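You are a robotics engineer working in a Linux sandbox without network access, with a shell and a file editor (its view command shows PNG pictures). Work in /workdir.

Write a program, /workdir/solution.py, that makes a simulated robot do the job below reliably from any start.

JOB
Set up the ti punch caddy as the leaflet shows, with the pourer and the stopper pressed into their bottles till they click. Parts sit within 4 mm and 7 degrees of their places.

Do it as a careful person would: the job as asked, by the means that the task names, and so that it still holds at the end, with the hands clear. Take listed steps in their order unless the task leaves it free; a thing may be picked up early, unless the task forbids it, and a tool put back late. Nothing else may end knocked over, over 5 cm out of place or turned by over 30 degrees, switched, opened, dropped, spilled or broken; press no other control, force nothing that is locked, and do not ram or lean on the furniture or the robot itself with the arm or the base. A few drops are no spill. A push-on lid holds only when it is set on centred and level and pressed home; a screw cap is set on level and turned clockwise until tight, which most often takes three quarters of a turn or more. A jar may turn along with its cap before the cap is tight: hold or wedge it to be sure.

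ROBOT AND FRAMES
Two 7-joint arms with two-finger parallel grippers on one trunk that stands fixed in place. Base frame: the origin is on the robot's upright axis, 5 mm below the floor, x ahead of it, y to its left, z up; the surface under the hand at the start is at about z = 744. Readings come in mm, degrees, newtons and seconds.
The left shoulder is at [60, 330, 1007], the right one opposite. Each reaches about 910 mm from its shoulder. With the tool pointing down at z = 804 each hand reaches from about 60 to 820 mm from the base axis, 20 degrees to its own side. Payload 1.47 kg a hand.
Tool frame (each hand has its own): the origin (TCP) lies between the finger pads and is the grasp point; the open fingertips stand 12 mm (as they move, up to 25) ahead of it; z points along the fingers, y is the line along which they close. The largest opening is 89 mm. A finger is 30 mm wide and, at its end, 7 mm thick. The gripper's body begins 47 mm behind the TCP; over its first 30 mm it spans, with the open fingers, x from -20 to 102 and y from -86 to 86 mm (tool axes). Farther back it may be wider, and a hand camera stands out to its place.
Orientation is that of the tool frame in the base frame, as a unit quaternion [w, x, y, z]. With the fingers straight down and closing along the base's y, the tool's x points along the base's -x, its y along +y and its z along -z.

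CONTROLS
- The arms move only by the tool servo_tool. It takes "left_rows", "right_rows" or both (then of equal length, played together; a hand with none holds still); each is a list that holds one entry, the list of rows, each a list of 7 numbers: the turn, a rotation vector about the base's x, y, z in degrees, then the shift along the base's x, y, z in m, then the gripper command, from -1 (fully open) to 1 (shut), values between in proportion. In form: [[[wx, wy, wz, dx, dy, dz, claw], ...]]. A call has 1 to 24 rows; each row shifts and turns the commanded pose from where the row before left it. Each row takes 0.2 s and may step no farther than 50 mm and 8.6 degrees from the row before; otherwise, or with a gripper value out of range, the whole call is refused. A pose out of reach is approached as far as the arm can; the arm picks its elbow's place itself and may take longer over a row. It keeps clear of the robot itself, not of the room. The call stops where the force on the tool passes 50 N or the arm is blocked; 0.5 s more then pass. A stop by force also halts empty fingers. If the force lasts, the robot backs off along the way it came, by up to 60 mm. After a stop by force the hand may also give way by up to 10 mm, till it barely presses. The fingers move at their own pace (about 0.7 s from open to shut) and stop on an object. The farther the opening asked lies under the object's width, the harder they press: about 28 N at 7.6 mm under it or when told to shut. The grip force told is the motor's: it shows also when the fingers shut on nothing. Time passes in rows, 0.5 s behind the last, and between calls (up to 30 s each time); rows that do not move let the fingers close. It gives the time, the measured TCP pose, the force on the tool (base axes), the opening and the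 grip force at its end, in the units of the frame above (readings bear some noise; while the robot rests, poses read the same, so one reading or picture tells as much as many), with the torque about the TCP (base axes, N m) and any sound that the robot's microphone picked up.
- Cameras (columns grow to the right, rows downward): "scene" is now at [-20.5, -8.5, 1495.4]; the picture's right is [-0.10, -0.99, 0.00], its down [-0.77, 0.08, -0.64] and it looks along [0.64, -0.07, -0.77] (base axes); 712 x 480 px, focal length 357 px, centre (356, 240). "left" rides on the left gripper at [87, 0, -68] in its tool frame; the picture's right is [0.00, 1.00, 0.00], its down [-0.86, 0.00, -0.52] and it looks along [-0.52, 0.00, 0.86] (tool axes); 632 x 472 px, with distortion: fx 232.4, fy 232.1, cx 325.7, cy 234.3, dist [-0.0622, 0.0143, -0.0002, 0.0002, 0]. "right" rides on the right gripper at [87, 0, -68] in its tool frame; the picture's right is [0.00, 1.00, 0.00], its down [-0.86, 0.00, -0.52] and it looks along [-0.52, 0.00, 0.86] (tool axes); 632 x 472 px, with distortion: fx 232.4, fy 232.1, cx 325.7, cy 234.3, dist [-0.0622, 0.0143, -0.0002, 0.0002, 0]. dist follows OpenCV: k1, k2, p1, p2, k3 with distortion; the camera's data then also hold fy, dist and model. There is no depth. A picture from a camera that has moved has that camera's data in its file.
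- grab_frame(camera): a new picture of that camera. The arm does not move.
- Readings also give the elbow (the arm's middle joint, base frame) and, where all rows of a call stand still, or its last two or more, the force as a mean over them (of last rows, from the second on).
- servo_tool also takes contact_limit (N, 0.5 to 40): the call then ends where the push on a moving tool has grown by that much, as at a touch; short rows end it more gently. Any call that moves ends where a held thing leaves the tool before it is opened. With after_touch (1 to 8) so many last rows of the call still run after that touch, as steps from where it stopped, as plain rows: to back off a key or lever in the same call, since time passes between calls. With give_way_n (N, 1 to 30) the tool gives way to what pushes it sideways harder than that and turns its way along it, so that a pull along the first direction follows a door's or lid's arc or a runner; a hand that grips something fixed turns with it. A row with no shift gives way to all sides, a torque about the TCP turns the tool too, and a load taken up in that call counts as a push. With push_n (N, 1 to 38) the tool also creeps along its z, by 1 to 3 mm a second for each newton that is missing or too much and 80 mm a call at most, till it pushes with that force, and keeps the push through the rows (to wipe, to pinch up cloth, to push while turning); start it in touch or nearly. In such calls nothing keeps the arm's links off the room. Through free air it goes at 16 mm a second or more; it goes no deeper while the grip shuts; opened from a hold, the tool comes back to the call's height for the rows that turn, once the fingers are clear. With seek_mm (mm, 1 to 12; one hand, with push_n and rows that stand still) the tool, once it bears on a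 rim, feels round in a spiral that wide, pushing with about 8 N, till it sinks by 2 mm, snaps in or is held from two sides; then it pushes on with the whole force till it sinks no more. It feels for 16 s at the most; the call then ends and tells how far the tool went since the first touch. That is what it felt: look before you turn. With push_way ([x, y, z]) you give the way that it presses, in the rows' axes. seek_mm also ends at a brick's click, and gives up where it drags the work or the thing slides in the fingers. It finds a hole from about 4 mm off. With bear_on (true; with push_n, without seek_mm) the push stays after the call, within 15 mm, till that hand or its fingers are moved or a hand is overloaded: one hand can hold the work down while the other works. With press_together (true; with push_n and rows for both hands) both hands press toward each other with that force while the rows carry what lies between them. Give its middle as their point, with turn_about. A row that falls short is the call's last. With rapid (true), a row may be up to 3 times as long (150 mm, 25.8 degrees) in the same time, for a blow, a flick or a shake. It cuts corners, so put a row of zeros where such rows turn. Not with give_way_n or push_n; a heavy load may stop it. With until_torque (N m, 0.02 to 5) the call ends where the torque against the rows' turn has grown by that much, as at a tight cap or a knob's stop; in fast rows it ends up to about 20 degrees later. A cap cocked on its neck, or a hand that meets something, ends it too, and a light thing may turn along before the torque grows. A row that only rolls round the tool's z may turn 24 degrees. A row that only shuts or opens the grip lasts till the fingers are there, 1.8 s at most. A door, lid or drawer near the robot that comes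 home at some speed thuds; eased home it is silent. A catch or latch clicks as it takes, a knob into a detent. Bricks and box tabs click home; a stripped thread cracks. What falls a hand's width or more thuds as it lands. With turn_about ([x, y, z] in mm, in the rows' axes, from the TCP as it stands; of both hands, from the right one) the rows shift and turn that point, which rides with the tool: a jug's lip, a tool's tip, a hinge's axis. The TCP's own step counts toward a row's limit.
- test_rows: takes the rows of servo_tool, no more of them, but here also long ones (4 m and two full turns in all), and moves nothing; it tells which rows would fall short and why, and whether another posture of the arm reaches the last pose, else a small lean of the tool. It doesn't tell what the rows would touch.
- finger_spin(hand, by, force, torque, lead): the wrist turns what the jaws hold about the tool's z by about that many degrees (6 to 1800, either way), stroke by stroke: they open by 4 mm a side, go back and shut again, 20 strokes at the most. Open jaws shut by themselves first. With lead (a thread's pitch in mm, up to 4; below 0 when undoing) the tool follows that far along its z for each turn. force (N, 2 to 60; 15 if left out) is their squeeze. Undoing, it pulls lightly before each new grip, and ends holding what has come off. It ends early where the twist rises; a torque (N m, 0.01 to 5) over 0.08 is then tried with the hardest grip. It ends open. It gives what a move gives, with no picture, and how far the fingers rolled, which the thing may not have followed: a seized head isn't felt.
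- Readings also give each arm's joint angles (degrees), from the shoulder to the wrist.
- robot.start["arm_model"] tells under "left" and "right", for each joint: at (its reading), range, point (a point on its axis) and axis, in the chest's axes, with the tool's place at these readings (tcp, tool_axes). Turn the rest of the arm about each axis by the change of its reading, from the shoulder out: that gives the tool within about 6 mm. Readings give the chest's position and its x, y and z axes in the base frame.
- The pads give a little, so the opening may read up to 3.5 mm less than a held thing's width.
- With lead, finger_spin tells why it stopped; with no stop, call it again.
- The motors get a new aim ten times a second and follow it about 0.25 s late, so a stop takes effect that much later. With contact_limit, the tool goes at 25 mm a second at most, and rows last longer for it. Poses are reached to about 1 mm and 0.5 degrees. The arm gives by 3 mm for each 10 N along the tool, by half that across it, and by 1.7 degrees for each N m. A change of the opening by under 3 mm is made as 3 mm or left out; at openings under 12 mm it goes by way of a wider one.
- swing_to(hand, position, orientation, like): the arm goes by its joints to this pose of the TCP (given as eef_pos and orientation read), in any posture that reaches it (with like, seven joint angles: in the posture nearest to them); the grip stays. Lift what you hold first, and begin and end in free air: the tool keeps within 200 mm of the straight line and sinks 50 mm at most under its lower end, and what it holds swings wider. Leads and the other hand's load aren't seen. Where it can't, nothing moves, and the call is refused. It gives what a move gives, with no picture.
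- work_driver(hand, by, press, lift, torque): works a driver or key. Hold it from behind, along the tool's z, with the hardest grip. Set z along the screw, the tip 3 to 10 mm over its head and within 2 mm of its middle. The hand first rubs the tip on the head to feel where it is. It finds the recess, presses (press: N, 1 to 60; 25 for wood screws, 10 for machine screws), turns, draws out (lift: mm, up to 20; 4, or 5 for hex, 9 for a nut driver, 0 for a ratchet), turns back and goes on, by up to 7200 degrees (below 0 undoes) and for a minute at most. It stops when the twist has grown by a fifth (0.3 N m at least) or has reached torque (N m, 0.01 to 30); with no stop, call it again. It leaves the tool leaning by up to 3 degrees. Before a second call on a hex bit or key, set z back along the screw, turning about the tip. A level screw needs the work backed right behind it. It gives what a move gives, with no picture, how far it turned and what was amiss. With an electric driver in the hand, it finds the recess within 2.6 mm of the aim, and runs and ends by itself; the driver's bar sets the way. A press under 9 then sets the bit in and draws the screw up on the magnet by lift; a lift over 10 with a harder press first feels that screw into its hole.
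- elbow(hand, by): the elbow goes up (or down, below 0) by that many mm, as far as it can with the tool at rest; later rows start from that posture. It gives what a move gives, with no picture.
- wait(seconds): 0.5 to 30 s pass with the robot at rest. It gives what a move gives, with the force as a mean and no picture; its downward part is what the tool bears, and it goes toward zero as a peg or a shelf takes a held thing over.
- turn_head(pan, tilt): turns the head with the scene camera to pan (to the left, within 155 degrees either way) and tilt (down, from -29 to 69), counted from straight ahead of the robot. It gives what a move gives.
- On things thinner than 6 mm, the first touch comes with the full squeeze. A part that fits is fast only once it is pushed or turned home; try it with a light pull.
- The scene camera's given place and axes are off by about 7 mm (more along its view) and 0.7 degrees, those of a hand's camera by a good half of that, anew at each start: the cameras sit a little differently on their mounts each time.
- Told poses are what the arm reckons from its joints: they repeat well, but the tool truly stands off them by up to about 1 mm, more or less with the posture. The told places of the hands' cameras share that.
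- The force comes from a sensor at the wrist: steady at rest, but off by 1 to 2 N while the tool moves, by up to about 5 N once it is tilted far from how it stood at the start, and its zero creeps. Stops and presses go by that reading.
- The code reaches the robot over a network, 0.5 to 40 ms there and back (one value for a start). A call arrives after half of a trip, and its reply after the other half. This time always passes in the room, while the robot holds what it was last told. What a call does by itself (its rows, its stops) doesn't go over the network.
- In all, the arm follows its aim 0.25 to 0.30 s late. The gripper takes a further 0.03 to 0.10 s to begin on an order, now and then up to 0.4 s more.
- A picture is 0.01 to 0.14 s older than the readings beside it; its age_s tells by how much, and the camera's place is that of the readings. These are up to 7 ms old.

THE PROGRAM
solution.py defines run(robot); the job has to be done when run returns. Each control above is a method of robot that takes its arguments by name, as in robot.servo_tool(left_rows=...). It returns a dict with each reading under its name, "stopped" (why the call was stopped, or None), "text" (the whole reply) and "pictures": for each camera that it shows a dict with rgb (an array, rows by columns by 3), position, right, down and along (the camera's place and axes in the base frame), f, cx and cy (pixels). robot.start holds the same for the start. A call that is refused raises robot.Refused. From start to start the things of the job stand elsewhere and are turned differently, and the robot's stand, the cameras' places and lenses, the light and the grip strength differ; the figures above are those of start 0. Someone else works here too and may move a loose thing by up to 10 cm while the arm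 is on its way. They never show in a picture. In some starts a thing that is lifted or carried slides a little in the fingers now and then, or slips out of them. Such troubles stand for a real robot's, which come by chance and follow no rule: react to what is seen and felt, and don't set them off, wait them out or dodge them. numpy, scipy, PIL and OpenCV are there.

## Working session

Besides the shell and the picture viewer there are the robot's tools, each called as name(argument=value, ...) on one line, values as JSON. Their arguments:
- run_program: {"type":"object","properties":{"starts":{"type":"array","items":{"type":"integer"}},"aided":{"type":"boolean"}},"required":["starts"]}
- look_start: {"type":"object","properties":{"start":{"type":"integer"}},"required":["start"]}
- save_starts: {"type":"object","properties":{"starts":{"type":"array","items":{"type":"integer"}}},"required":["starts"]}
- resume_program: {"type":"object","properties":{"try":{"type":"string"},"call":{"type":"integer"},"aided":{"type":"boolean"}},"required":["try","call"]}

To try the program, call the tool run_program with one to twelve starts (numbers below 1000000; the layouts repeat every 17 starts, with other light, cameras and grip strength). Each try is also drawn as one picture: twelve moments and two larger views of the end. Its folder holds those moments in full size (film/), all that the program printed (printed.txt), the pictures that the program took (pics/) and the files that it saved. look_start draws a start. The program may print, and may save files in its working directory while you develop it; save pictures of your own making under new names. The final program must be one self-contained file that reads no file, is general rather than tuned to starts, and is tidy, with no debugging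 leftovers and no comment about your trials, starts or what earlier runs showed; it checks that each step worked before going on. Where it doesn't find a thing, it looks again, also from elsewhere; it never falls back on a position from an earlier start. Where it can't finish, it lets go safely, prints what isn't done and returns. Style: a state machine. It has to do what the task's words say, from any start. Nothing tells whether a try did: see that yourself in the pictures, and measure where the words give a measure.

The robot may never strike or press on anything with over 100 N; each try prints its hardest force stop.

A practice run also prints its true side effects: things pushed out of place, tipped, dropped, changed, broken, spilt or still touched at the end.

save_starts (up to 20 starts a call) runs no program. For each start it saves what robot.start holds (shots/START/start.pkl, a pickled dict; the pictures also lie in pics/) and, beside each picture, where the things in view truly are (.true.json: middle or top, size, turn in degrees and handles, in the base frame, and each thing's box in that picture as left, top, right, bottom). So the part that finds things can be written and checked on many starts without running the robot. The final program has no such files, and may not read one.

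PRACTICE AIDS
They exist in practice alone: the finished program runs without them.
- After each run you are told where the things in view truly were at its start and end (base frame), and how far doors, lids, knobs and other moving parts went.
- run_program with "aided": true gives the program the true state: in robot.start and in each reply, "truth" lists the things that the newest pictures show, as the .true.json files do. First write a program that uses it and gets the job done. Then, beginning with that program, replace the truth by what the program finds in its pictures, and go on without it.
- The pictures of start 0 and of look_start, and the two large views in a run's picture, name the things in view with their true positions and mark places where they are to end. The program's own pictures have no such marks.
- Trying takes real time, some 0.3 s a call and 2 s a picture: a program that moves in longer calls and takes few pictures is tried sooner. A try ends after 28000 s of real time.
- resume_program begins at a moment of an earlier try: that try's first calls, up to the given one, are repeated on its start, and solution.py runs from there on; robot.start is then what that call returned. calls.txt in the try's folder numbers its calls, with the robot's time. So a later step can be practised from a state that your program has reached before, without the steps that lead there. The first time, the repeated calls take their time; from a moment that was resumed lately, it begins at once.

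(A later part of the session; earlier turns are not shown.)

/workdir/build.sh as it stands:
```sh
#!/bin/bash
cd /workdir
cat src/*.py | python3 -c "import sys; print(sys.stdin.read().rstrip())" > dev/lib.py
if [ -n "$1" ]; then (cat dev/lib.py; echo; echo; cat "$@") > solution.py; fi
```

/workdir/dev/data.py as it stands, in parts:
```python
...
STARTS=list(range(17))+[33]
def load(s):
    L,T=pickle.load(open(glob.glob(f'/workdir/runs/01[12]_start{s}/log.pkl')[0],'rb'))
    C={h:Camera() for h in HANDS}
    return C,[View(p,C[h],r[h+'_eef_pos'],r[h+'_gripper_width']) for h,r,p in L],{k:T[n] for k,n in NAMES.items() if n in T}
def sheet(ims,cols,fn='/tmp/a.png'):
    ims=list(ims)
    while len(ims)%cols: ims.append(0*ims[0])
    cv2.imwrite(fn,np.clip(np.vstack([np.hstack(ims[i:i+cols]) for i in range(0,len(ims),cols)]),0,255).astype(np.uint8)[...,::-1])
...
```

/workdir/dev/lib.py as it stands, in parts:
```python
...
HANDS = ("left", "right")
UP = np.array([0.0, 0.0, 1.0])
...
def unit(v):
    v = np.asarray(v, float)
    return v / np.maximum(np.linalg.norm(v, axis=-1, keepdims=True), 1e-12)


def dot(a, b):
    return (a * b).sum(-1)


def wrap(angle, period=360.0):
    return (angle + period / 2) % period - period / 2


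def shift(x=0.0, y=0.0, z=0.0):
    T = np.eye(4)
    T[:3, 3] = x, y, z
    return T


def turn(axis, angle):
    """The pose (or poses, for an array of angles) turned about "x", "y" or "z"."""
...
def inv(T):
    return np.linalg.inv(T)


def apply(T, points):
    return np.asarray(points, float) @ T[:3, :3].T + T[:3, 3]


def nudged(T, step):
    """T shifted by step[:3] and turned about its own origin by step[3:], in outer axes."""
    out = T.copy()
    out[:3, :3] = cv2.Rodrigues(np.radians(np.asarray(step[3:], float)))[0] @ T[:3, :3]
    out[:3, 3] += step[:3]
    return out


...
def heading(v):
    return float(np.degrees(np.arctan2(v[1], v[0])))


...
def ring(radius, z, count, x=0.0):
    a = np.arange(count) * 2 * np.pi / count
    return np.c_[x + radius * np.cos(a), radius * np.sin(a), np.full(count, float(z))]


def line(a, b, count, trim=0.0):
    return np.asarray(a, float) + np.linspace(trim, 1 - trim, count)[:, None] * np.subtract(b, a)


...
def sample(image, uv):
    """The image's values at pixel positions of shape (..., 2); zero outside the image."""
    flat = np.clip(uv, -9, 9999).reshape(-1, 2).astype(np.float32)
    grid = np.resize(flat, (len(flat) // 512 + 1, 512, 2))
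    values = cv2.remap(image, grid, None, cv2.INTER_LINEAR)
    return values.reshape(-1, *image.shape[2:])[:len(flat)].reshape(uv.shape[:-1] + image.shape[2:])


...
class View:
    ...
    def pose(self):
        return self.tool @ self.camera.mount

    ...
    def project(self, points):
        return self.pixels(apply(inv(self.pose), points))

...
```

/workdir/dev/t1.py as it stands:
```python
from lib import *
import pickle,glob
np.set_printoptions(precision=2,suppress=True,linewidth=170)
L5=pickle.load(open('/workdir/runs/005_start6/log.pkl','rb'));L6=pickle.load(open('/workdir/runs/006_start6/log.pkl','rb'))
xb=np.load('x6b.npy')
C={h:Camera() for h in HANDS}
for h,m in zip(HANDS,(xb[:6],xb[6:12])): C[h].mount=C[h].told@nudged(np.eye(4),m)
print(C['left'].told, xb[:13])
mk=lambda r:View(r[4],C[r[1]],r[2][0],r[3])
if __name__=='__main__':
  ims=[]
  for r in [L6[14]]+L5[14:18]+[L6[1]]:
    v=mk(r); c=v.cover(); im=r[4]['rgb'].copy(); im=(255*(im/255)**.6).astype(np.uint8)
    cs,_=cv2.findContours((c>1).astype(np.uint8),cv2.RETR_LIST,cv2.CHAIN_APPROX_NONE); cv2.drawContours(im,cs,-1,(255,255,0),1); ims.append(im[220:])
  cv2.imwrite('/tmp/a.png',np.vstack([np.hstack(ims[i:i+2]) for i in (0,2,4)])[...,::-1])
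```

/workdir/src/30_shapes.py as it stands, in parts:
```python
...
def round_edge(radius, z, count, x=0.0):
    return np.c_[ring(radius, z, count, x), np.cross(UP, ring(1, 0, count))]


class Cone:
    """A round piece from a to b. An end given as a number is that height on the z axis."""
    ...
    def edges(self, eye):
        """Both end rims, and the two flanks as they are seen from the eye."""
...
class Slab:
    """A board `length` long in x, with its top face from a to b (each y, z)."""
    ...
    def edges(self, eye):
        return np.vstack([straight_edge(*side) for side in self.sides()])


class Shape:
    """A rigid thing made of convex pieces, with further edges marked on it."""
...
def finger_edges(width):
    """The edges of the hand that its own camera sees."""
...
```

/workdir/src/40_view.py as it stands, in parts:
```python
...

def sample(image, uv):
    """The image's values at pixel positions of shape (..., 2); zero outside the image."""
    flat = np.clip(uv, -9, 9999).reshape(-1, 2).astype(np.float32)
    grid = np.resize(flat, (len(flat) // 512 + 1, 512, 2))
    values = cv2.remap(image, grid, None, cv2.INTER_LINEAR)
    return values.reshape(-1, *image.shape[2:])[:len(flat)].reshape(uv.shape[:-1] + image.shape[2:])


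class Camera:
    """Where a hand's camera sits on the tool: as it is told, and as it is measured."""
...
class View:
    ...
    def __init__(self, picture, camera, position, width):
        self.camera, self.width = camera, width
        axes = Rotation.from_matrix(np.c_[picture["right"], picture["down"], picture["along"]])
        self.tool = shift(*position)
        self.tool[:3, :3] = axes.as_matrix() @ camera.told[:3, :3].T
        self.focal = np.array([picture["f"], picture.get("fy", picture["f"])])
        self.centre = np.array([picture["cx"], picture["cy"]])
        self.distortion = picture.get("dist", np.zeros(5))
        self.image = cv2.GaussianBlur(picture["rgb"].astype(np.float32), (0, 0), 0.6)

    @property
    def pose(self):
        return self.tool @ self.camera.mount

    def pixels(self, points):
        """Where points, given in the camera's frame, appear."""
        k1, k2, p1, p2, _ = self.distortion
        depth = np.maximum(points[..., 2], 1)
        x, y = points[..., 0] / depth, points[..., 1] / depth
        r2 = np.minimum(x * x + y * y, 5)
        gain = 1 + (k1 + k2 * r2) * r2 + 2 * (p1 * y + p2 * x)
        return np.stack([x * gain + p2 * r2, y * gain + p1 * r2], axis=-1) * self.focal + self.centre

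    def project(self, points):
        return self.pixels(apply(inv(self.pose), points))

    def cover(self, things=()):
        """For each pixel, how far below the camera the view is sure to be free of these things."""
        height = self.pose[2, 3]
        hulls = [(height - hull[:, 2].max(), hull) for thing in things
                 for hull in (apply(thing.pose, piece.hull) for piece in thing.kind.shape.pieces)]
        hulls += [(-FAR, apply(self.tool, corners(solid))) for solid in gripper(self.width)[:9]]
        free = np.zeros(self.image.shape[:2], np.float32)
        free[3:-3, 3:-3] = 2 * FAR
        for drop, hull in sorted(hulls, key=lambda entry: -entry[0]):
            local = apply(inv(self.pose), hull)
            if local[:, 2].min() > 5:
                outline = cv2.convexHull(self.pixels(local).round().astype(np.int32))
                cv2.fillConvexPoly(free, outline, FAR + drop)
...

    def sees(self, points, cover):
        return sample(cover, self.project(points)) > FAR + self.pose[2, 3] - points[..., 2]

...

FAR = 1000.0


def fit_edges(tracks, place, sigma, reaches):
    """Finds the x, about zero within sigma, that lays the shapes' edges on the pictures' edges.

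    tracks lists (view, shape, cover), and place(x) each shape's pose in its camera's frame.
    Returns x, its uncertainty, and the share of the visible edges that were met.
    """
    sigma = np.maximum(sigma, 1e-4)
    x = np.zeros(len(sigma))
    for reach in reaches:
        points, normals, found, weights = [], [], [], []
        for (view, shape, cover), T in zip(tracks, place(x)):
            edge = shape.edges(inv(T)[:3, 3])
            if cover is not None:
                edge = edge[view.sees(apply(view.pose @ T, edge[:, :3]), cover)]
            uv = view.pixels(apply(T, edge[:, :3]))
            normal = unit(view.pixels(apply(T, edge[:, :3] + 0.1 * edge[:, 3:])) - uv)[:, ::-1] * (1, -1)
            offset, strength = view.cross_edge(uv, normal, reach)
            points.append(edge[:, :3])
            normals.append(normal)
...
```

View /tmp/a.png

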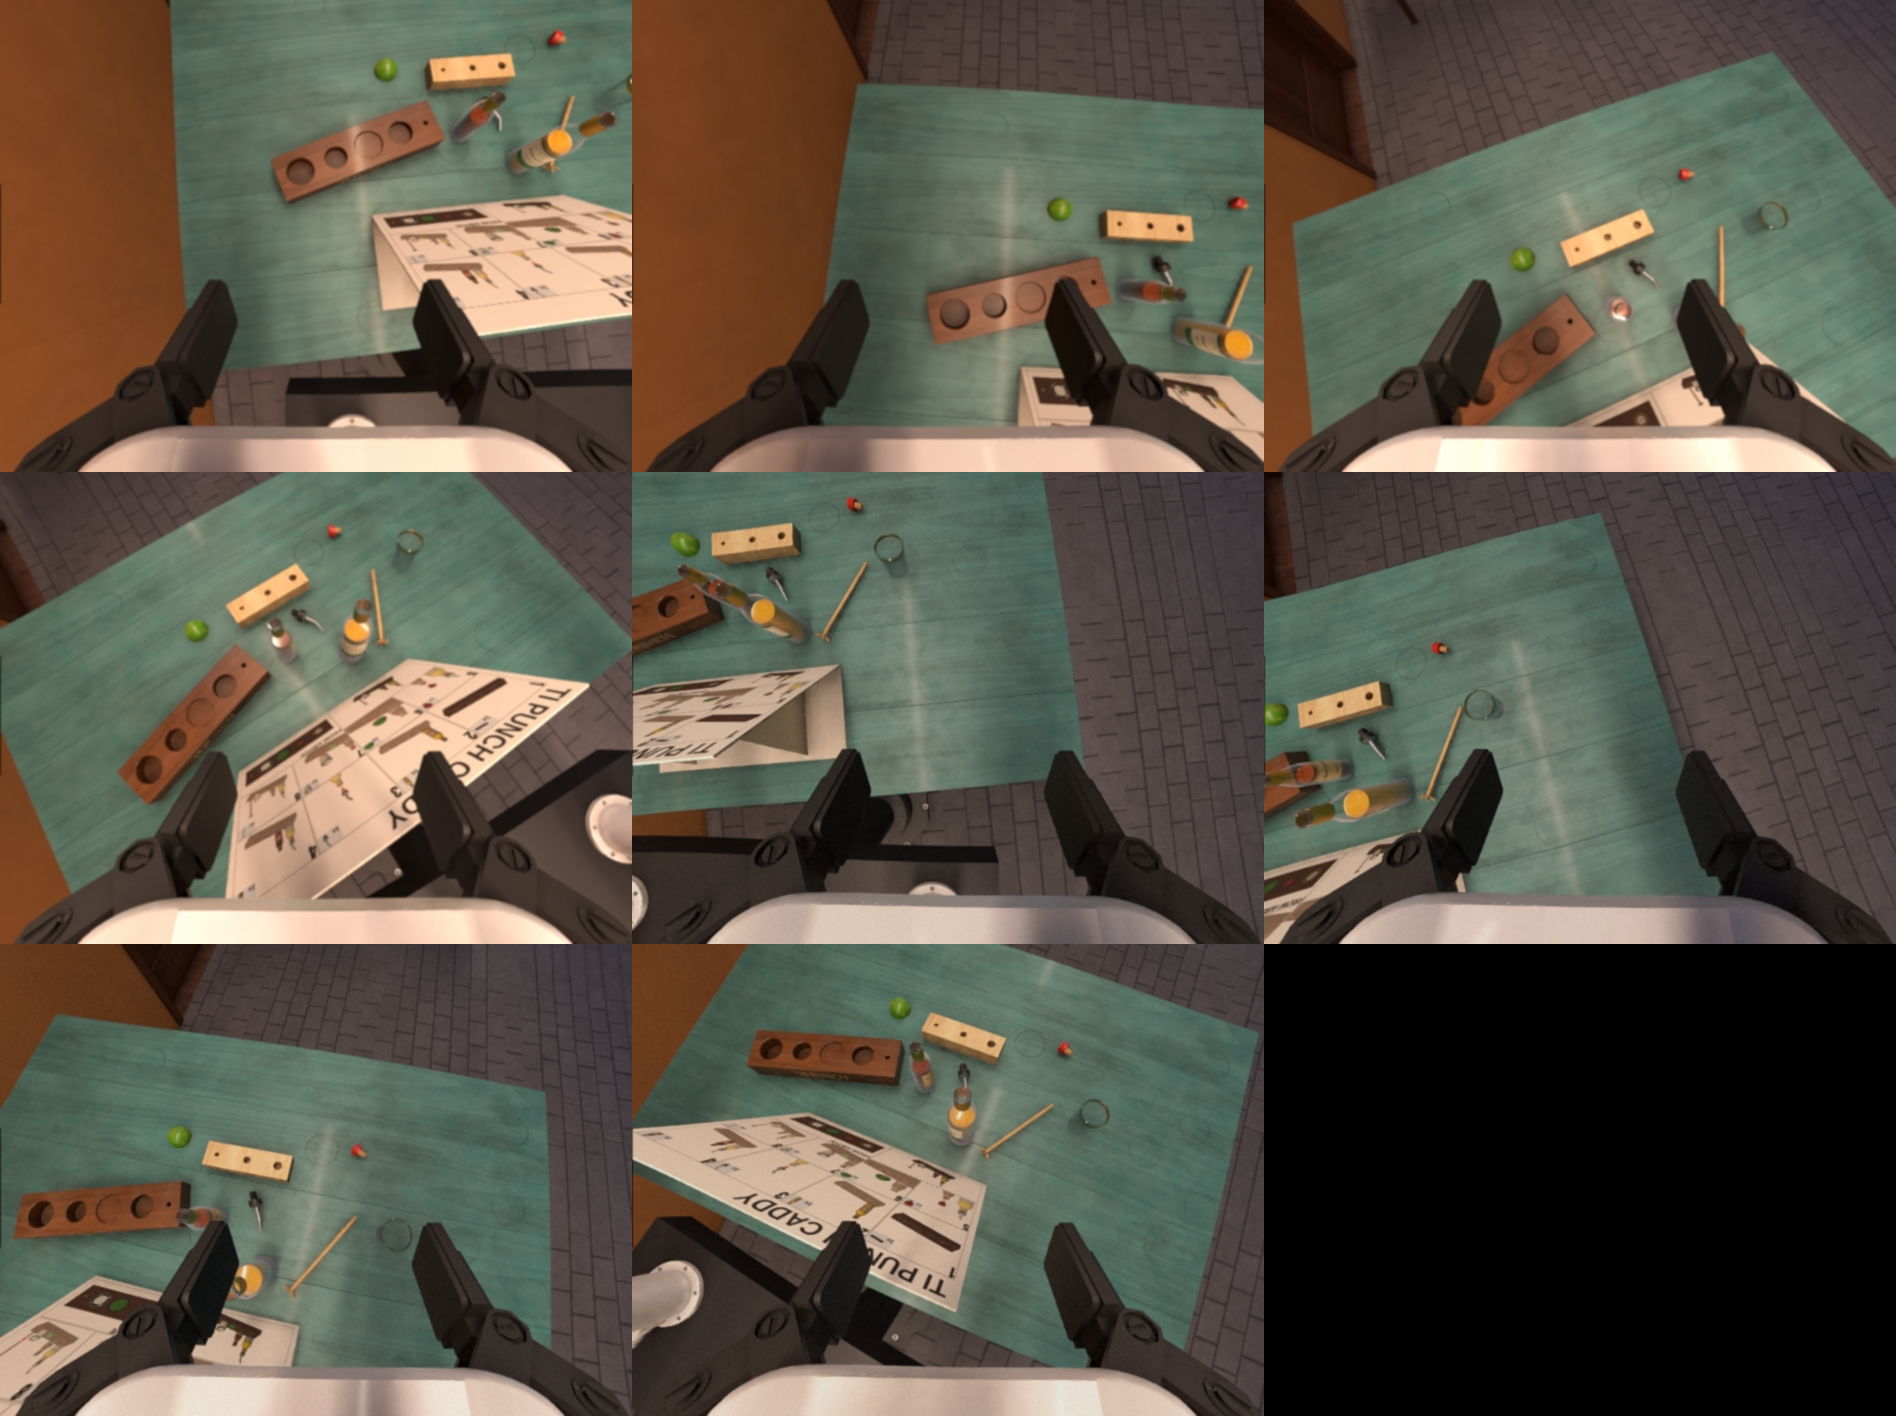

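View /tmp/b.png

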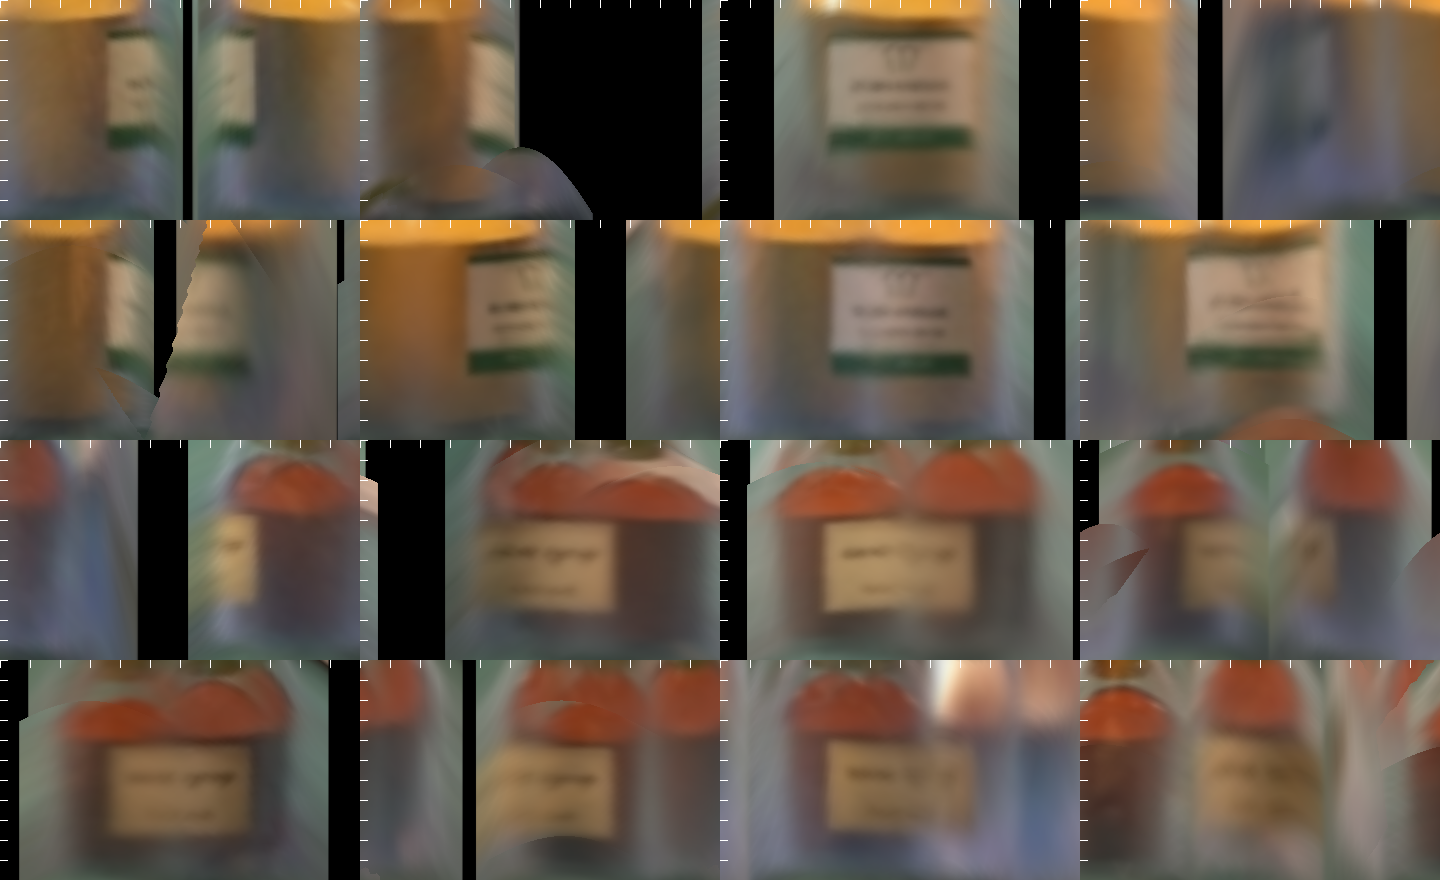

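```bash
cd /workdir/dev && python3 -c "
from t1 import *
from data import sheet
ims=[]
for (x,y),H,recs in (((771,57),175,[L6[i] for i in(20,19,0)]+[L5[19]]),((642,-300),130,[L6[i] for i in(10,11,9)]),((757,298),80,[L5[i] for i in(19,20,21)])):
  for r in recs:
    v=mk(r); e=v.pose[:3,3]; s=unit(np.cross(UP,e-(x,y,0)))
    G=np.array((x,y,742))+np.arange(-32,32,.33333)[None,:,None]*s+np.arange(200,-30,-.33333)[:,None,None]*UP
    im=sample(v.image,v.project(G)); im[::30,:10]=255; ims.append(im); print((e-(x,y,742)).round())
sheet(ims,10)
"
```

```text
[[  0.    -0.86  -0.52  87.5 ]
 [  1.     0.     0.     0.3 ]
 [  0.    -0.52   0.86 -68.7 ]
 [  0.     0.     0.     1.  ]] [ -0.78   5.31   8.59   0.06  -0.16  -0.16  -1.83   1.72   1.26  -0.14   0.12  -0.25 740.27]
[-137.   94.  202.]
[-171.  119.  143.]
[-173. -156.  403.]
[-175.   95.  396.]
[-113.   17.  210.]
[ -3.  65. 238.]
[-105.  255.  212.]
[-161. -146.  396.]
[ -5.  -2. 201.]
[ -3.  78. 189.]
```

View /tmp/a.png

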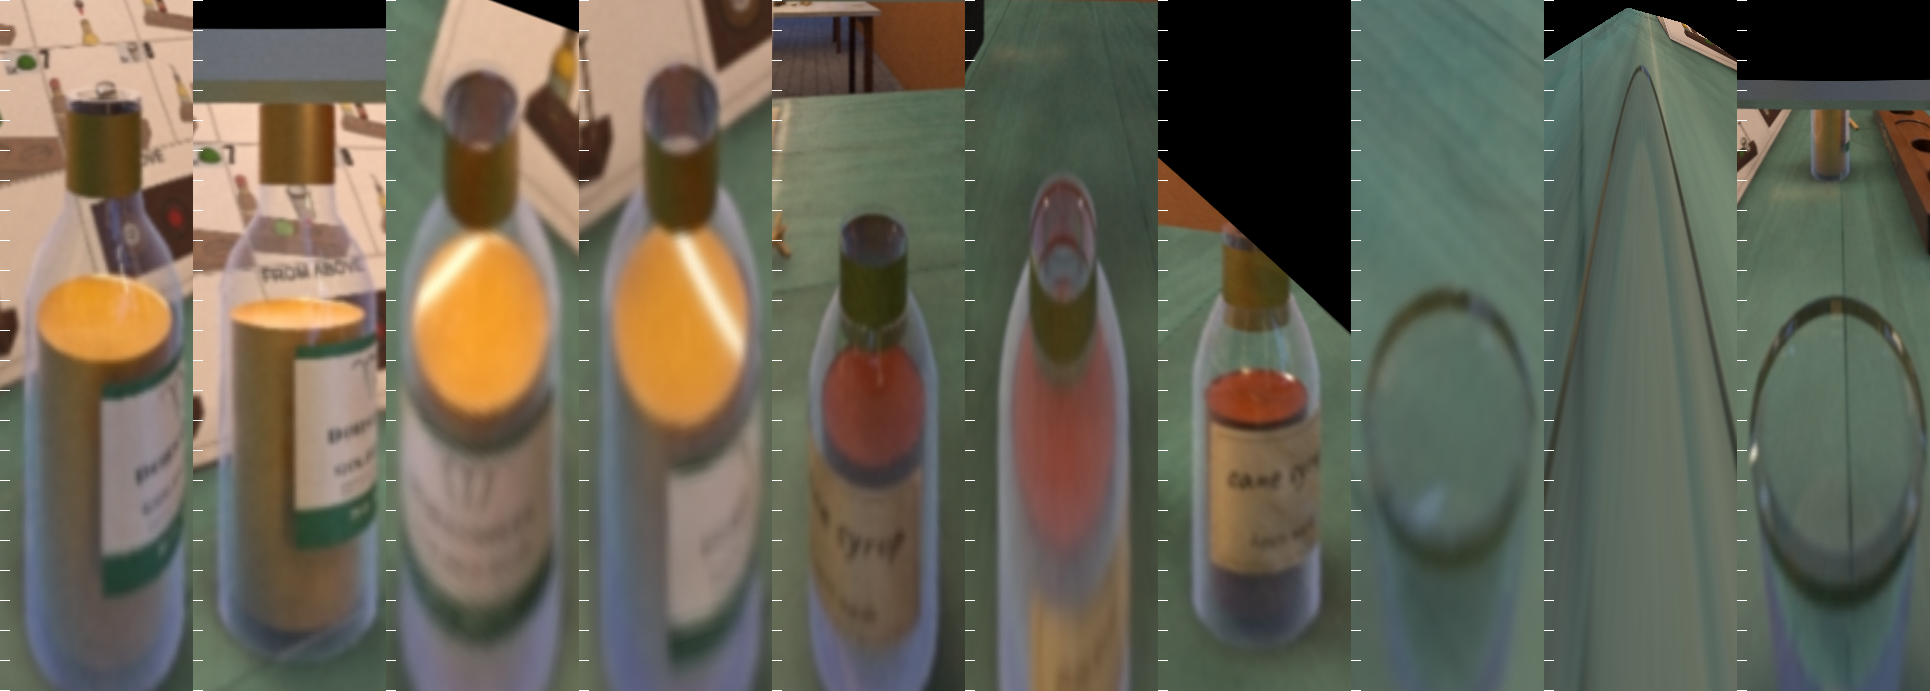

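```bash
cd /workdir && cat > src/35_things.py <<'E'
# ------------------------------------------------------------------ things

@dataclass(eq=False)
class Kind:
    """What is known of a thing beforehand, in its own frame."""
    shape: Shape
    probes: list                    # (colour, points); the first does not depend on its turn
    pitch: tuple                    # steps of the search for it, in mm and degrees
    rests: tuple = (np.eye(4),)     # the ways it can rest on the table
    look: Shape = None              # what shows in pictures, where that is not its shape
    label: tuple = None             # radius, lower and upper height of a label that faces -y

    def resting(self, rest):
        return shift(z=-apply(rest, self.shape.cloud)[:, 2].min()) @ rest


@dataclass(eq=False)
class Thing:
    kind: Kind
    pose: np.ndarray


def spine(low, high, count=4):
    return line(low * UP, high * UP, count)


def border(x, y, z, count=8):
    ends = [line((s * x, -y / 2, z), (s * x, y / 2, z), 3) for s in (-1, 1)]
    return np.vstack(ends + [line((-x, s * y, z), (x, s * y, z), count) for s in (-1, 1)])


def board(length, depth, height, holes):
    return Shape([Slab(length, (-depth / 2, height), (depth / 2, height), height, 6)],
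                 [round_edge(r, height, int(8 + r), x) for x, r in holes])


def bottle(radius, shoulder, neck_radius, neck, top, level, liquid, label):
    foil = Cone(neck, top, neck_radius)
    body = [Cone(0, shoulder, radius), Cone(shoulder, neck, radius, neck_radius)]
    marks = [round_edge(radius - 4, level, 48), round_edge(neck_radius - 0.2, top, 24)]
    probes = [(liquid, ring(radius - 8, level, 8)), ("foil", spine(neck - 3, neck + 12)),
              ("not table", spine(top - 8, top, 2))]
    return Kind(Shape(body + [foil]), probes, (8, 15), (np.eye(4), LYING @ shift(z=-level)),
                Shape([foil], marks), (radius + 0.2, *label))


def page(across, heights):
    return np.vstack([line((-across, 0.56 * z - 97, z), (across, 0.56 * z - 97, z), 6) for z in heights])


LYING = turn("y", 90)
SEATS = {"rum": (-121.2, 26.85), "syrup": (-47.2, 22.1), "lime": (19.1, 27.0),
         "glass": (88.8, 23.4), "stick": (144.2, 3.95)}
SPOUT = (-13.2, 0, 60)
PRONGS = ring(15, 191.5, 5)

KINDS = {
    "caddy": Kind(
        board(336, 90, 36, SEATS.values()),
        [("walnut", ring(30, 36, 6)), ("walnut", border(160, 37, 36)), ("table", border(186, 66, 0)),
         ("hollow", np.vstack([ring(17, 36, 8, SEATS[name][0]) for name in ("rum", "syrup", "glass")]))],
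        (14, 10)),
    "leaflet": Kind(
        Shape([Slab(420, (0.56 * z - 97, z), (0.56 * z - 60, z + 66), 2, 15) for z in range(1, 200, 66)]
              + [Slab(420, (-97, 2), (97, 2), 2, 30), Slab(260, (15, 200), (97, 2), 2, 30)]),
        [("paper", ring(30, 170, 4)), ("paper", page(200, (10, 90, 170, 255))),
         ("not paper", np.vstack([page(200, (-18, 283)), page(228, (40, 130, 220))[[0, 5, 6, 11, 12, 17]]]))],
        (25, 10), look=Shape([Slab(420, (-97, 2), (51, 265), 2, 15)])),
    "block": Kind(
        board(180, 52, 29, [(-65, 8.4), (0, 6.85), (65, 4.1)]),
        [("pale", ring(16, 29, 6)), ("pale", border(83, 19, 29)), ("not pale", border(106, 42, 15)),
         ("not pale", ring(5, 29, 6, -65))],
        (8, 10)),
    "rum": bottle(26, 108, 12.4, 138, 170, 96, "amber", (46, 90)),
    "syrup": bottle(21, 75, 11.2, 97, 125, 68.5, "ruby", (24, 68)),
    "lime": Kind(
        Shape([Cone(0, 6, 26, 25.2), Cone(6, 12, 25.2, 22.5), Cone(12, 17, 22.5, 18.4),
               Cone(17, 21, 18.4, 12.6), Cone(21, 24, 12.6, 4)]),
        [("lime", ring(18, 6, 8)), ("not lime", ring(34, 6, 8))],
        (8, 360)),
    "stopper": Kind(
        Shape([Cone(-15, 0, 6), Cone(0, 12.5, 11.8), Cone(12.5, 14, 11.8, 10.5)]),
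        [("red", spine(6, 8, 2)), ("red", ring(8, 8, 6)), ("cork", spine(-13, -8, 3))],
        (5, 20), tuple(turn("y", a) @ shift(z=-7) for a in (90, 180))),
    "pourer": Kind(
        Shape([Cone(-18, 0, 6.9), Cone(0, 12, 12.8), Cone(12, 17, 12.8, 4), Cone(17, 42, 3.2),
               Cone(42, SPOUT, 3.2, 2)]),
        [("black", ring(7, 5, 4)), ("black", np.vstack([ring(9, 5, 6), spine(-16, -8)])),
         ("steel", np.vstack([spine(24, 42), line(42 * UP, SPOUT, 3, 0.25)])),
         ("not black", np.vstack([ring(21, 5, 8), spine(-30, -26, 2)]))],
        (5, 8), tuple(LYING @ turn("z", a) @ shift(z=-5) for a in (148, -148))),
    "stick": Kind(
        Shape([Cone(0, 4, 2.2, 3.5), Cone(4, 185, 3.5)] + [Cone(185, p, 2.2, 1.7) for p in PRONGS]),
        [("pale", spine(90, 94, 2)), ("pale", spine(4, 186, 10)), ("pale", ring(8, 188, 5)),
         ("not pale", np.vstack([ring(14, z, 4) for z in (20, 90, 160)] + [spine(-14, -8, 3)]))],
        (5, 4), (turn("y", 86.6) @ shift(z=-92),)),
    "glass": Kind(
        Shape([Cone(0, 70, 21, 28)]),
        [("rim", ring(27.5, 68, 12)), ("rim", ring(27.5, 68, 30))],
        (4, 20), (np.eye(4), turn("y", 84.3) @ shift(z=-68)),
        Shape([], [round_edge(28, 70, 48), round_edge(27.6, 66, 48)])),
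}


E
python3 - <<'E'
s=open('/workdir/src/40_view.py').read()
s=s.replace('''FAR = 1000.0


def fit_edges''','def fit_edges')
s=s.replace('''def sample(image, uv):''','''FAR = 1000.0

# Ranges of redness, blueness and lightness, as logarithms and against the table's own colour.
COLOURS = {
    "table": ((-0.7, 0.17), (-0.22, 0.3), (-1.3, 0.7)),
    "walnut": ((0.5, 1.1), (-0.55, 0.0), (-0.75, 0.1)),
    "hollow": ((0.4, 1.3), (-1.0, 0.1), (-4.0, -0.65)),
    "pale": ((0.3, 0.62), (-0.45, -0.13), (-0.25, 0.9)),
    "cork": ((0.35, 1.0), (-0.8, -0.15), (-0.8, 0.6)),
    "paper": ((0.25, 0.55), (-0.14, 0.14), (-0.1, 0.9)),
    "amber": ((0.42, 0.8), (-1.5, -0.45), (-0.1, 0.7)),
    "ruby": ((0.7, 1.2), (-0.7, 0.1), (-0.85, -0.2)),
    "foil": ((0.15, 0.65), (-1.3, -0.55), (-1.0, -0.3)),
    "black": ((-0.1, 0.6), (-0.25, 0.25), (-4.0, -0.7)),
    "steel": ((0.15, 0.55), (-0.14, 0.4), (-1.2, 0.9)),
    "lime": ((-0.5, 0.24), (-3.0, -0.45), (-0.9, 0.7)),
    "red": ((1.15, 4.0), (-1.2, 0.5), (-3.0, 0.0)),
}


def sample(image, uv):''')
s=s.replace('''(0, 0), 0.6)

''','''(0, 0), 0.6)
        self.maps = {}

    @cached_property
    def tones(self):
        """Redness, blueness and lightness of each pixel against the table, the teal expanse."""
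        red, green, blue = cv2.split(np.log(self.image + 4))
        tones = np.array([red - green, blue - green, green])
        teal = (tones[0] < -0.11) & (np.abs(tones[1] + 0.15) < 0.18) & (green > 3.7)
        if teal.sum() < 500:
            return tones - np.float32([-0.22, -0.14, 4.75])[:, None, None]
        return tones - np.median(tones[:, teal], axis=1)[:, None, None]

    def colour(self, name):
        """How much each pixel is of that colour, from 0 to 1."""
        if name not in self.maps:
            if name.startswith("not "):
                found = 1 - self.colour(name[4:])
            elif name == "rim":
                dull = self.tones[2] + self.tones[1] - self.tones[0]
                ridge = cv2.morphologyEx(dull, cv2.MORPH_BLACKHAT, np.ones((7, 7)))
                found = np.clip(4 * ridge - 0.2, 0, 1)
            else:
                inside = [np.minimum(tone - low, high - tone)
                          for tone, (low, high) in zip(self.tones, COLOURS[name])]
                found = np.clip(np.min(inside, axis=0) / 0.12 + 0.5, 0, 1)
            self.maps[name] = cv2.GaussianBlur(found, (0, 0), 0.7)
        return self.maps[name]

''')
open('/workdir/src/40_view.py','w').write(s)
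E
cat > src/50_scene.py <<'E'
# ------------------------------------------------------------------- scene

AREA = ((250, 1200), (-750, 750))                       # where the table may lie
POSE_ERROR = (0.45, 0.45, 0.45, 0.05, 0.05, 0.05)       # of the tool, from one view to another
ON_TABLE = (8, 8, 0, 0, 0, 5)


def grid(limits, pitch):
    axes = [np.arange(low, high + pitch / 2, pitch) for low, high in limits]
    return np.stack(np.meshgrid(*axes, indexing="ij"), axis=-1).reshape(-1, len(axes)).astype(float)


def shown(colour, points, looks):
    """The share of the visible points, along the last axis, that show the colour."""
    total, count = 0.0, 0.0
    for view, cover in looks:
        uv = view.project(points)
        seen = view.sees(points, cover, uv)
        total, count = total + dot(sample(view.colour(colour), uv), seen), count + seen.sum(-1)
    return total / np.maximum(count, 0.35 * len(looks) * points.shape[-2])


def likeness(probes, poses, looks):
    """How well the pictures show the probes' colours at each pose, from 0 to 1."""
    shares = [shown(colour, points @ poses[:, :3, :3].transpose(0, 2, 1) + poses[:, None, :3, 3], looks)
              for colour, points in probes]
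    return np.exp(np.log(np.maximum(shares, 0.01)).mean(0))


class Scene:
    """What the hands' cameras have found out about the table and the things on it."""

    def __init__(self):
        self.cameras = {hand: Camera() for hand in HANDS}
        self.table = 740.0
        self.outline = None
        self.things = {}

    def others(self, *names):
        return [thing for name, thing in self.things.items() if name not in names]

    def inset(self, spots):
        """How far inside the table's edge the spots lie."""
        inward = unit(np.roll(self.outline, -1, axis=0) - self.outline)[:, ::-1] * (-1, 1)
        return dot(spots[:, None] - self.outline, inward).min(1)

    def find_table(self, views):
        spots = grid(AREA, 10)
        points = np.c_[spots, np.full(len(spots), self.table)][:, None] + ring(4, 0, 3)
        bare = spots[shown("table", points, [(view, view.cover()) for view in views]) > 0.55]
        self.outline = cv2.convexHull(bare.astype(np.float32))[:, 0] if len(bare) > 500 else None
        return self.outline is not None

    def find_mounts(self, views):
        """Places each camera on its hand by where the open fingers appear."""
        for camera in self.cameras.values():
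            own = [view for view in views if view.camera is camera]
            view, told = own[0], inv(camera.told)
            edge = finger_edges(view.width).edges(camera.told[:3, 3])
            points, ahead = apply(told, edge[:, :3]), apply(told, edge[:, :3] + edge[:, 3:])
            normal = 1.5 * unit(view.pixels(ahead) - view.pixels(points))[:, ::-1] * (1, -1)
            shifts = grid(((-14, 14), (-12, 12), (-12, 16)), 1.2) * (1, 1, 1.6)
            uv = view.pixels(points - shifts[:, None])
            image = np.log(np.mean([v.image for v in own], axis=0) + 10)
            contrast = np.linalg.norm(sample(image, uv + normal) - sample(image, uv - normal), axis=-1)
            camera.mount = camera.told @ shift(*shifts[np.minimum(contrast, 1).mean(1).argmax()])

    def calibrate(self, views):
        """Measures the cameras' mounts and the table's height on the fingers and the caddy."""
        caddy, cameras = self.things["caddy"], list(self.cameras.values())

        def mounts(x):
            return {c: nudged(c.mount, step) for c, step in zip(cameras, x.reshape(-1, 6))}

        def place(x):
            mount, pose = mounts(x), nudged(caddy.pose, x[12:18])
            return [inv(nudged(view.tool, error) @ mount[view.camera]) @ pose
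                    for view, error in zip(views, x[18:].reshape(-1, 6))
                    ] + [inv(mount[view.camera]) for view in views]

        tracks = [(view, caddy.kind.shape, view.cover(self.others("caddy"))) for view in views]
        tracks += [(view, finger_edges(view.width), None) for view in views]
        sigma = (3, 3, 3, 0.3, 0.3, 0.3) * 2 + (9, 9, 9, 0, 0, 3) + POSE_ERROR * len(views)
        x, _, met = fit_edges(tracks, place, sigma, (9, 7, 5, 3, 2, 1.5))
        if met > 0.6:
            for camera, mount in mounts(x).items():
                camera.mount = mount
            caddy.pose = nudged(caddy.pose, x[12:18])
            self.table = caddy.pose[2, 3]
        return met > 0.6

    def search(self, name, views, near=None):
        """The pose on the table at which the thing shows best, and how well it shows there."""
        kind, best = KINDS[name], (None, 0.0)
        looks = [(view, view.cover(self.others(name))) for view in views]
        pitch, turning = kind.pitch
        spots = grid(AREA if near is None else [(c - 130, c + 130) for c in near[:2]], pitch)
        spots = np.c_[spots, np.zeros(len(spots))][self.inset(spots) > -60]
        for rest in kind.rests:
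            base = shift(z=self.table) @ kind.resting(rest)

            def poses(places):
                T = turn("z", places[:, 2]) @ base
                T[:, :2, 3] += places[:, :2]
                return T.astype(np.float32)

            def fittest(places, probes, count):
                score = likeness(probes, poses(places), looks)
                order = np.argsort(-score)[:count]
                return places[order[score[order] >= 0.4 * score.max()]], score.max()

            places, _ = fittest(spots, kind.probes[:1], 250)
            tries = np.arange(0, 360, turning)[:, None] * UP
            for scale, count in zip((0.6, 0.5, 0.3, 0.2, 0.1, 0.05), (30, 30, 10, 3, 1, 1)):
                places, score = fittest((places[:, None] + tries).reshape(-1, 3), kind.probes[-4:], count)
                tries = grid([(-1, 1)] * 3, 1) * (pitch, pitch, turning) * scale
            if score > best[1]:
                best = poses(places)[0].astype(float), score
        return best

    def refine(self, name, views, sigma=ON_TABLE, reaches=(4, 3, 2, 1.5), about=None, look=None):
        """Fits a thing's edges; sigma is its freedom in the frame `about`. The last view counts as exact."""
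        thing = self.things[name]
        about = shift(*thing.pose[:3, 3]) if about is None else about

        def pose(x):
            return about @ nudged(np.eye(4), x[:6]) @ inv(about) @ thing.pose

        def place(x):
            return [inv(nudged(view.pose, error)) @ pose(x)
                    for view, error in zip(views, x[6:].reshape(-1, 6))]

        look = look or thing.kind.look or thing.kind.shape
        tracks = [(view, look, view.cover(self.others(name))) for view in views]
        x, doubt, met = fit_edges(tracks, place, (*sigma, *POSE_ERROR * (len(views) - 1), *[0] * 6), reaches)
        return pose(x), doubt[:6], met


E
python3 - <<'E'
s=open('/workdir/src/40_view.py').read()
s=s.replace('''    def sees(self, points, cover):
        return sample(cover, self.project(points)) > FAR''','''    def sees(self, points, cover, uv=None):
        uv = self.project(points) if uv is None else uv
        return sample(cover, uv) > FAR''')
open('/workdir/src/40_view.py','w').write(s)
E
./build.sh; cd dev; cat > t5.py <<'E'
from data import *
CEN={'caddy':19,'block':15,'leaflet':0,'rum':85,'syrup':62,'lime':12,'glass':35,'stick':97,'stopper':-.5,'pourer':(-1.1,0,21.7)}
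def centre(n,P): c=CEN[n]; return apply(P,np.array(c) if np.ndim(c) else c*UP)
def survey(s,log=True):
    C,V,T=load(s); S=Scene(); S.cameras=C; t0=time.time()
    S.find_mounts(V); S.find_table(V); out=[]
    for n in KINDS:
        P,sc=S.search(n,V); S.things[n]=Thing(KINDS[n],P)
        if n=='caddy': met=S.calibrate(V)
        else: S.things[n].pose,d,met=S.refine(n,V)
        P=S.things[n].pose
        e=(centre(n,P)-T[n]['centre'])[:2]-1 if n in T else [np.nan]*2
        out.append(f'{n[:4]} {100*sc:.0f}/{100*met:.0f} {np.hypot(*e):.1f}'+(f" y{wrap(heading(P[:,0])-T[n]['yaw']):.0f}" if n in T and n in('caddy','block','leaflet') else ''))
    if log: print(s,f'{time.time()-t0:.0f}s',' | '.join(out),flush=True)
    return S,V,T
if __name__=='__main__':
    from multiprocessing import Pool
    def f(s):
        S,V,T=survey(s); pickle.dump(({n:t.pose for n,t in S.things.items()},S.table,S.outline,{h:c.mount for h,c in S.cameras.items()}),open(f'/tmp/S{s}.pkl','wb'))
    cv2.setNumThreads(1)
    Pool(2).map(f,[int(a) for a in sys.argv[1:]] or STARTS,1)
E
OMP_NUM_THREADS=1 python3 t5.py
```

```text
1 5s cadd 75/100 0.1 y-0 | leaf 86/64 69.8 y-0 | bloc 89/51 31.8 y-0 | rum 42/86 0.3 | syru 78/74 1.7 | lime 99/100 1.1 | stop 93/86 1.1 | pour 86/89 1.5 | stic 89/86 0.4 | glas 63/75 1.2
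0 6s cadd 65/100 0.8 y0 | leaf 96/80 1.6 y0 | bloc 88/51 35.1 y-180 | rum 79/82 1.3 | syru 21/4 405.1 | lime 99/97 0.2 | stop 85/87 0.4 | pour 70/26 375.8 | stic 84/92 1.9 | glas 60/74 2.3
2 6s cadd 78/100 0.6 y0 | leaf 94/86 nan | bloc 80/57 68.9 y0 | rum 82/86 1.0 | syru 19/2 518.0 | lime 99/95 1.0 | stop 87/81 0.2 | pour 81/19 370.6 | stic 86/90 1.1 | glas 77/68 0.8
3 6s cadd 69/100 1.7 y-0 | leaf 97/72 4.1 y-1 | bloc 88/53 37.5 y180 | rum 79/76 1.7 | syru 38/3 507.0 | lime 99/90 2.0 | stop 91/78 2.1 | pour 84/84 2.5 | stic 88/80 3.4 | glas 73/41 205.1
4 5s cadd 75/100 0.3 y-0 | leaf 95/94 2.0 y-0 | bloc 88/58 31.3 y-180 | rum 66/72 0.8 | syru 32/0 532.4 | lime 100/100 1.0 | stop 87/86 0.8 | pour 83/85 0.8 | stic 81/91 0.4 | glas 74/41 312.2
5 6s cadd 63/100 1.2 y0 | leaf 95/87 0.9 y-0 | bloc 88/52 32.6 y180 | rum 77/88 1.3 | syru 32/6 493.9 | lime 100/98 1.2 | stop 89/85 1.3 | pour 83/82 0.6 | stic 89/93 0.5 | glas 74/69 2.6
6 5s cadd 63/100 0.2 y0 | leaf 96/96 2.5 y0 | bloc 88/55 33.3 y180 | rum 71/80 0.2 | syru 29/5 331.4 | lime 99/96 0.5 | stop 94/84 0.4 | pour 78/85 0.9 | stic 87/92 1.5 | glas 77/48 414.4
7 6s cadd 73/100 0.4 y0 | leaf 94/85 2.4 y-0 | bloc 88/60 34.1 y180 | rum 85/76 1.3 | syru 37/0 548.1 | lime 97/82 0.7 | stop 88/79 0.9 | pour 77/25 394.3 | stic 85/91 1.4 | glas 69/71 1.3
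8 5s cadd 66/100 0.8 y0 | leaf 96/92 2.6 y0 | bloc 92/97 0.2 y0 | rum 79/81 1.5 | syru 35/4 579.9 | lime 99/96 0.4 | stop 91/86 1.4 | pour 82/80 1.9 | stic 86/90 1.3 | glas 74/49 253.0
9 5s cadd 63/100 1.3 y-0 | leaf 94/83 2.0 y1 | bloc 88/57 32.4 y-180 | rum 73/86 1.2 | syru 31/0 510.6 | lime 99/100 1.4 | stop 79/87 0.8 | pour 85/79 1.1 | stic 85/90 0.3 | glas 76/43 277.4
10 6s cadd 62/100 1.3 y1 | leaf 96/86 2.1 y0 | bloc 89/53 36.7 y1 | rum 60/81 1.5 | syru 27/10 494.0 | lime 99/93 0.3 | stop 84/88 1.2 | pour 76/82 0.7 | stic 80/62 15.8 | glas 62/42 372.1
11 5s cadd 75/100 1.6 y-0 | leaf 95/93 2.3 y0 | bloc 84/45 52.7 y-180 | rum 77/79 0.9 | syru 27/5 478.7 | lime 100/100 2.1 | stop 85/81 2.5 | pour 86/81 1.6 | stic 85/91 1.3 | glas 79/49 148.0
12 5s cadd 69/100 1.1 y-0 | leaf 94/91 2.7 y0 | bloc 81/95 0.8 y-1 | rum 80/81 0.8 | syru 20/6 571.2 | lime 99/99 0.9 | stop 80/88 1.0 | pour 78/29 348.1 | stic 89/92 0.4 | glas 54/37 319.1
13 5s cadd 70/100 0.8 y0 | leaf 93/96 2.3 y-0 | bloc 88/44 52.6 y-180 | rum 71/78 0.9 | syru 38/5 654.1 | lime 94/89 0.5 | stop 86/88 0.7 | pour 76/80 0.7 | stic 88/88 1.3 | glas 76/35 175.2
14 6s cadd 66/100 0.2 y-0 | leaf 96/83 1.3 y0 | bloc 89/53 33.3 y180 | rum 73/80 1.0 | syru 34/8 484.1 | lime 98/87 1.0 | stop 94/80 1.0 | pour 81/83 1.0 | stic 86/85 1.0 | glas 55/31 203.2
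15 5s cadd 76/100 1.0 y-0 | leaf 96/94 3.5 y-0 | bloc 86/50 34.1 y0 | rum 70/78 1.2 | syru 62/64 0.7 | lime 99/93 1.9 | stop 96/83 1.4 | pour 77/77 2.8 | stic 88/87 0.7 | glas 79/51 387.6
16 6s cadd 71/100 1.0 y-0 | leaf 92/80 1.3 y-0 | bloc 87/49 34.5 y-180 | rum 77/80 1.2 | syru 21/4 647.9 | lime 98/93 1.1 | stop 84/82 1.8 | pour 69/79 0.8 | stic 90/88 1.9 | glas 69/57 0.9
33 6s cadd 67/100 1.2 y-0 | leaf 93/73 1.2 y0 | bloc 87/47 32.6 y-180 | rum 76/79 0.6 | syru 21/3 648.0 | lime 99/92 1.0 | stop 87/86 1.8 | pour 69/78 1.0 | stic 90/89 0.4 | glas 70/63 0.8
```

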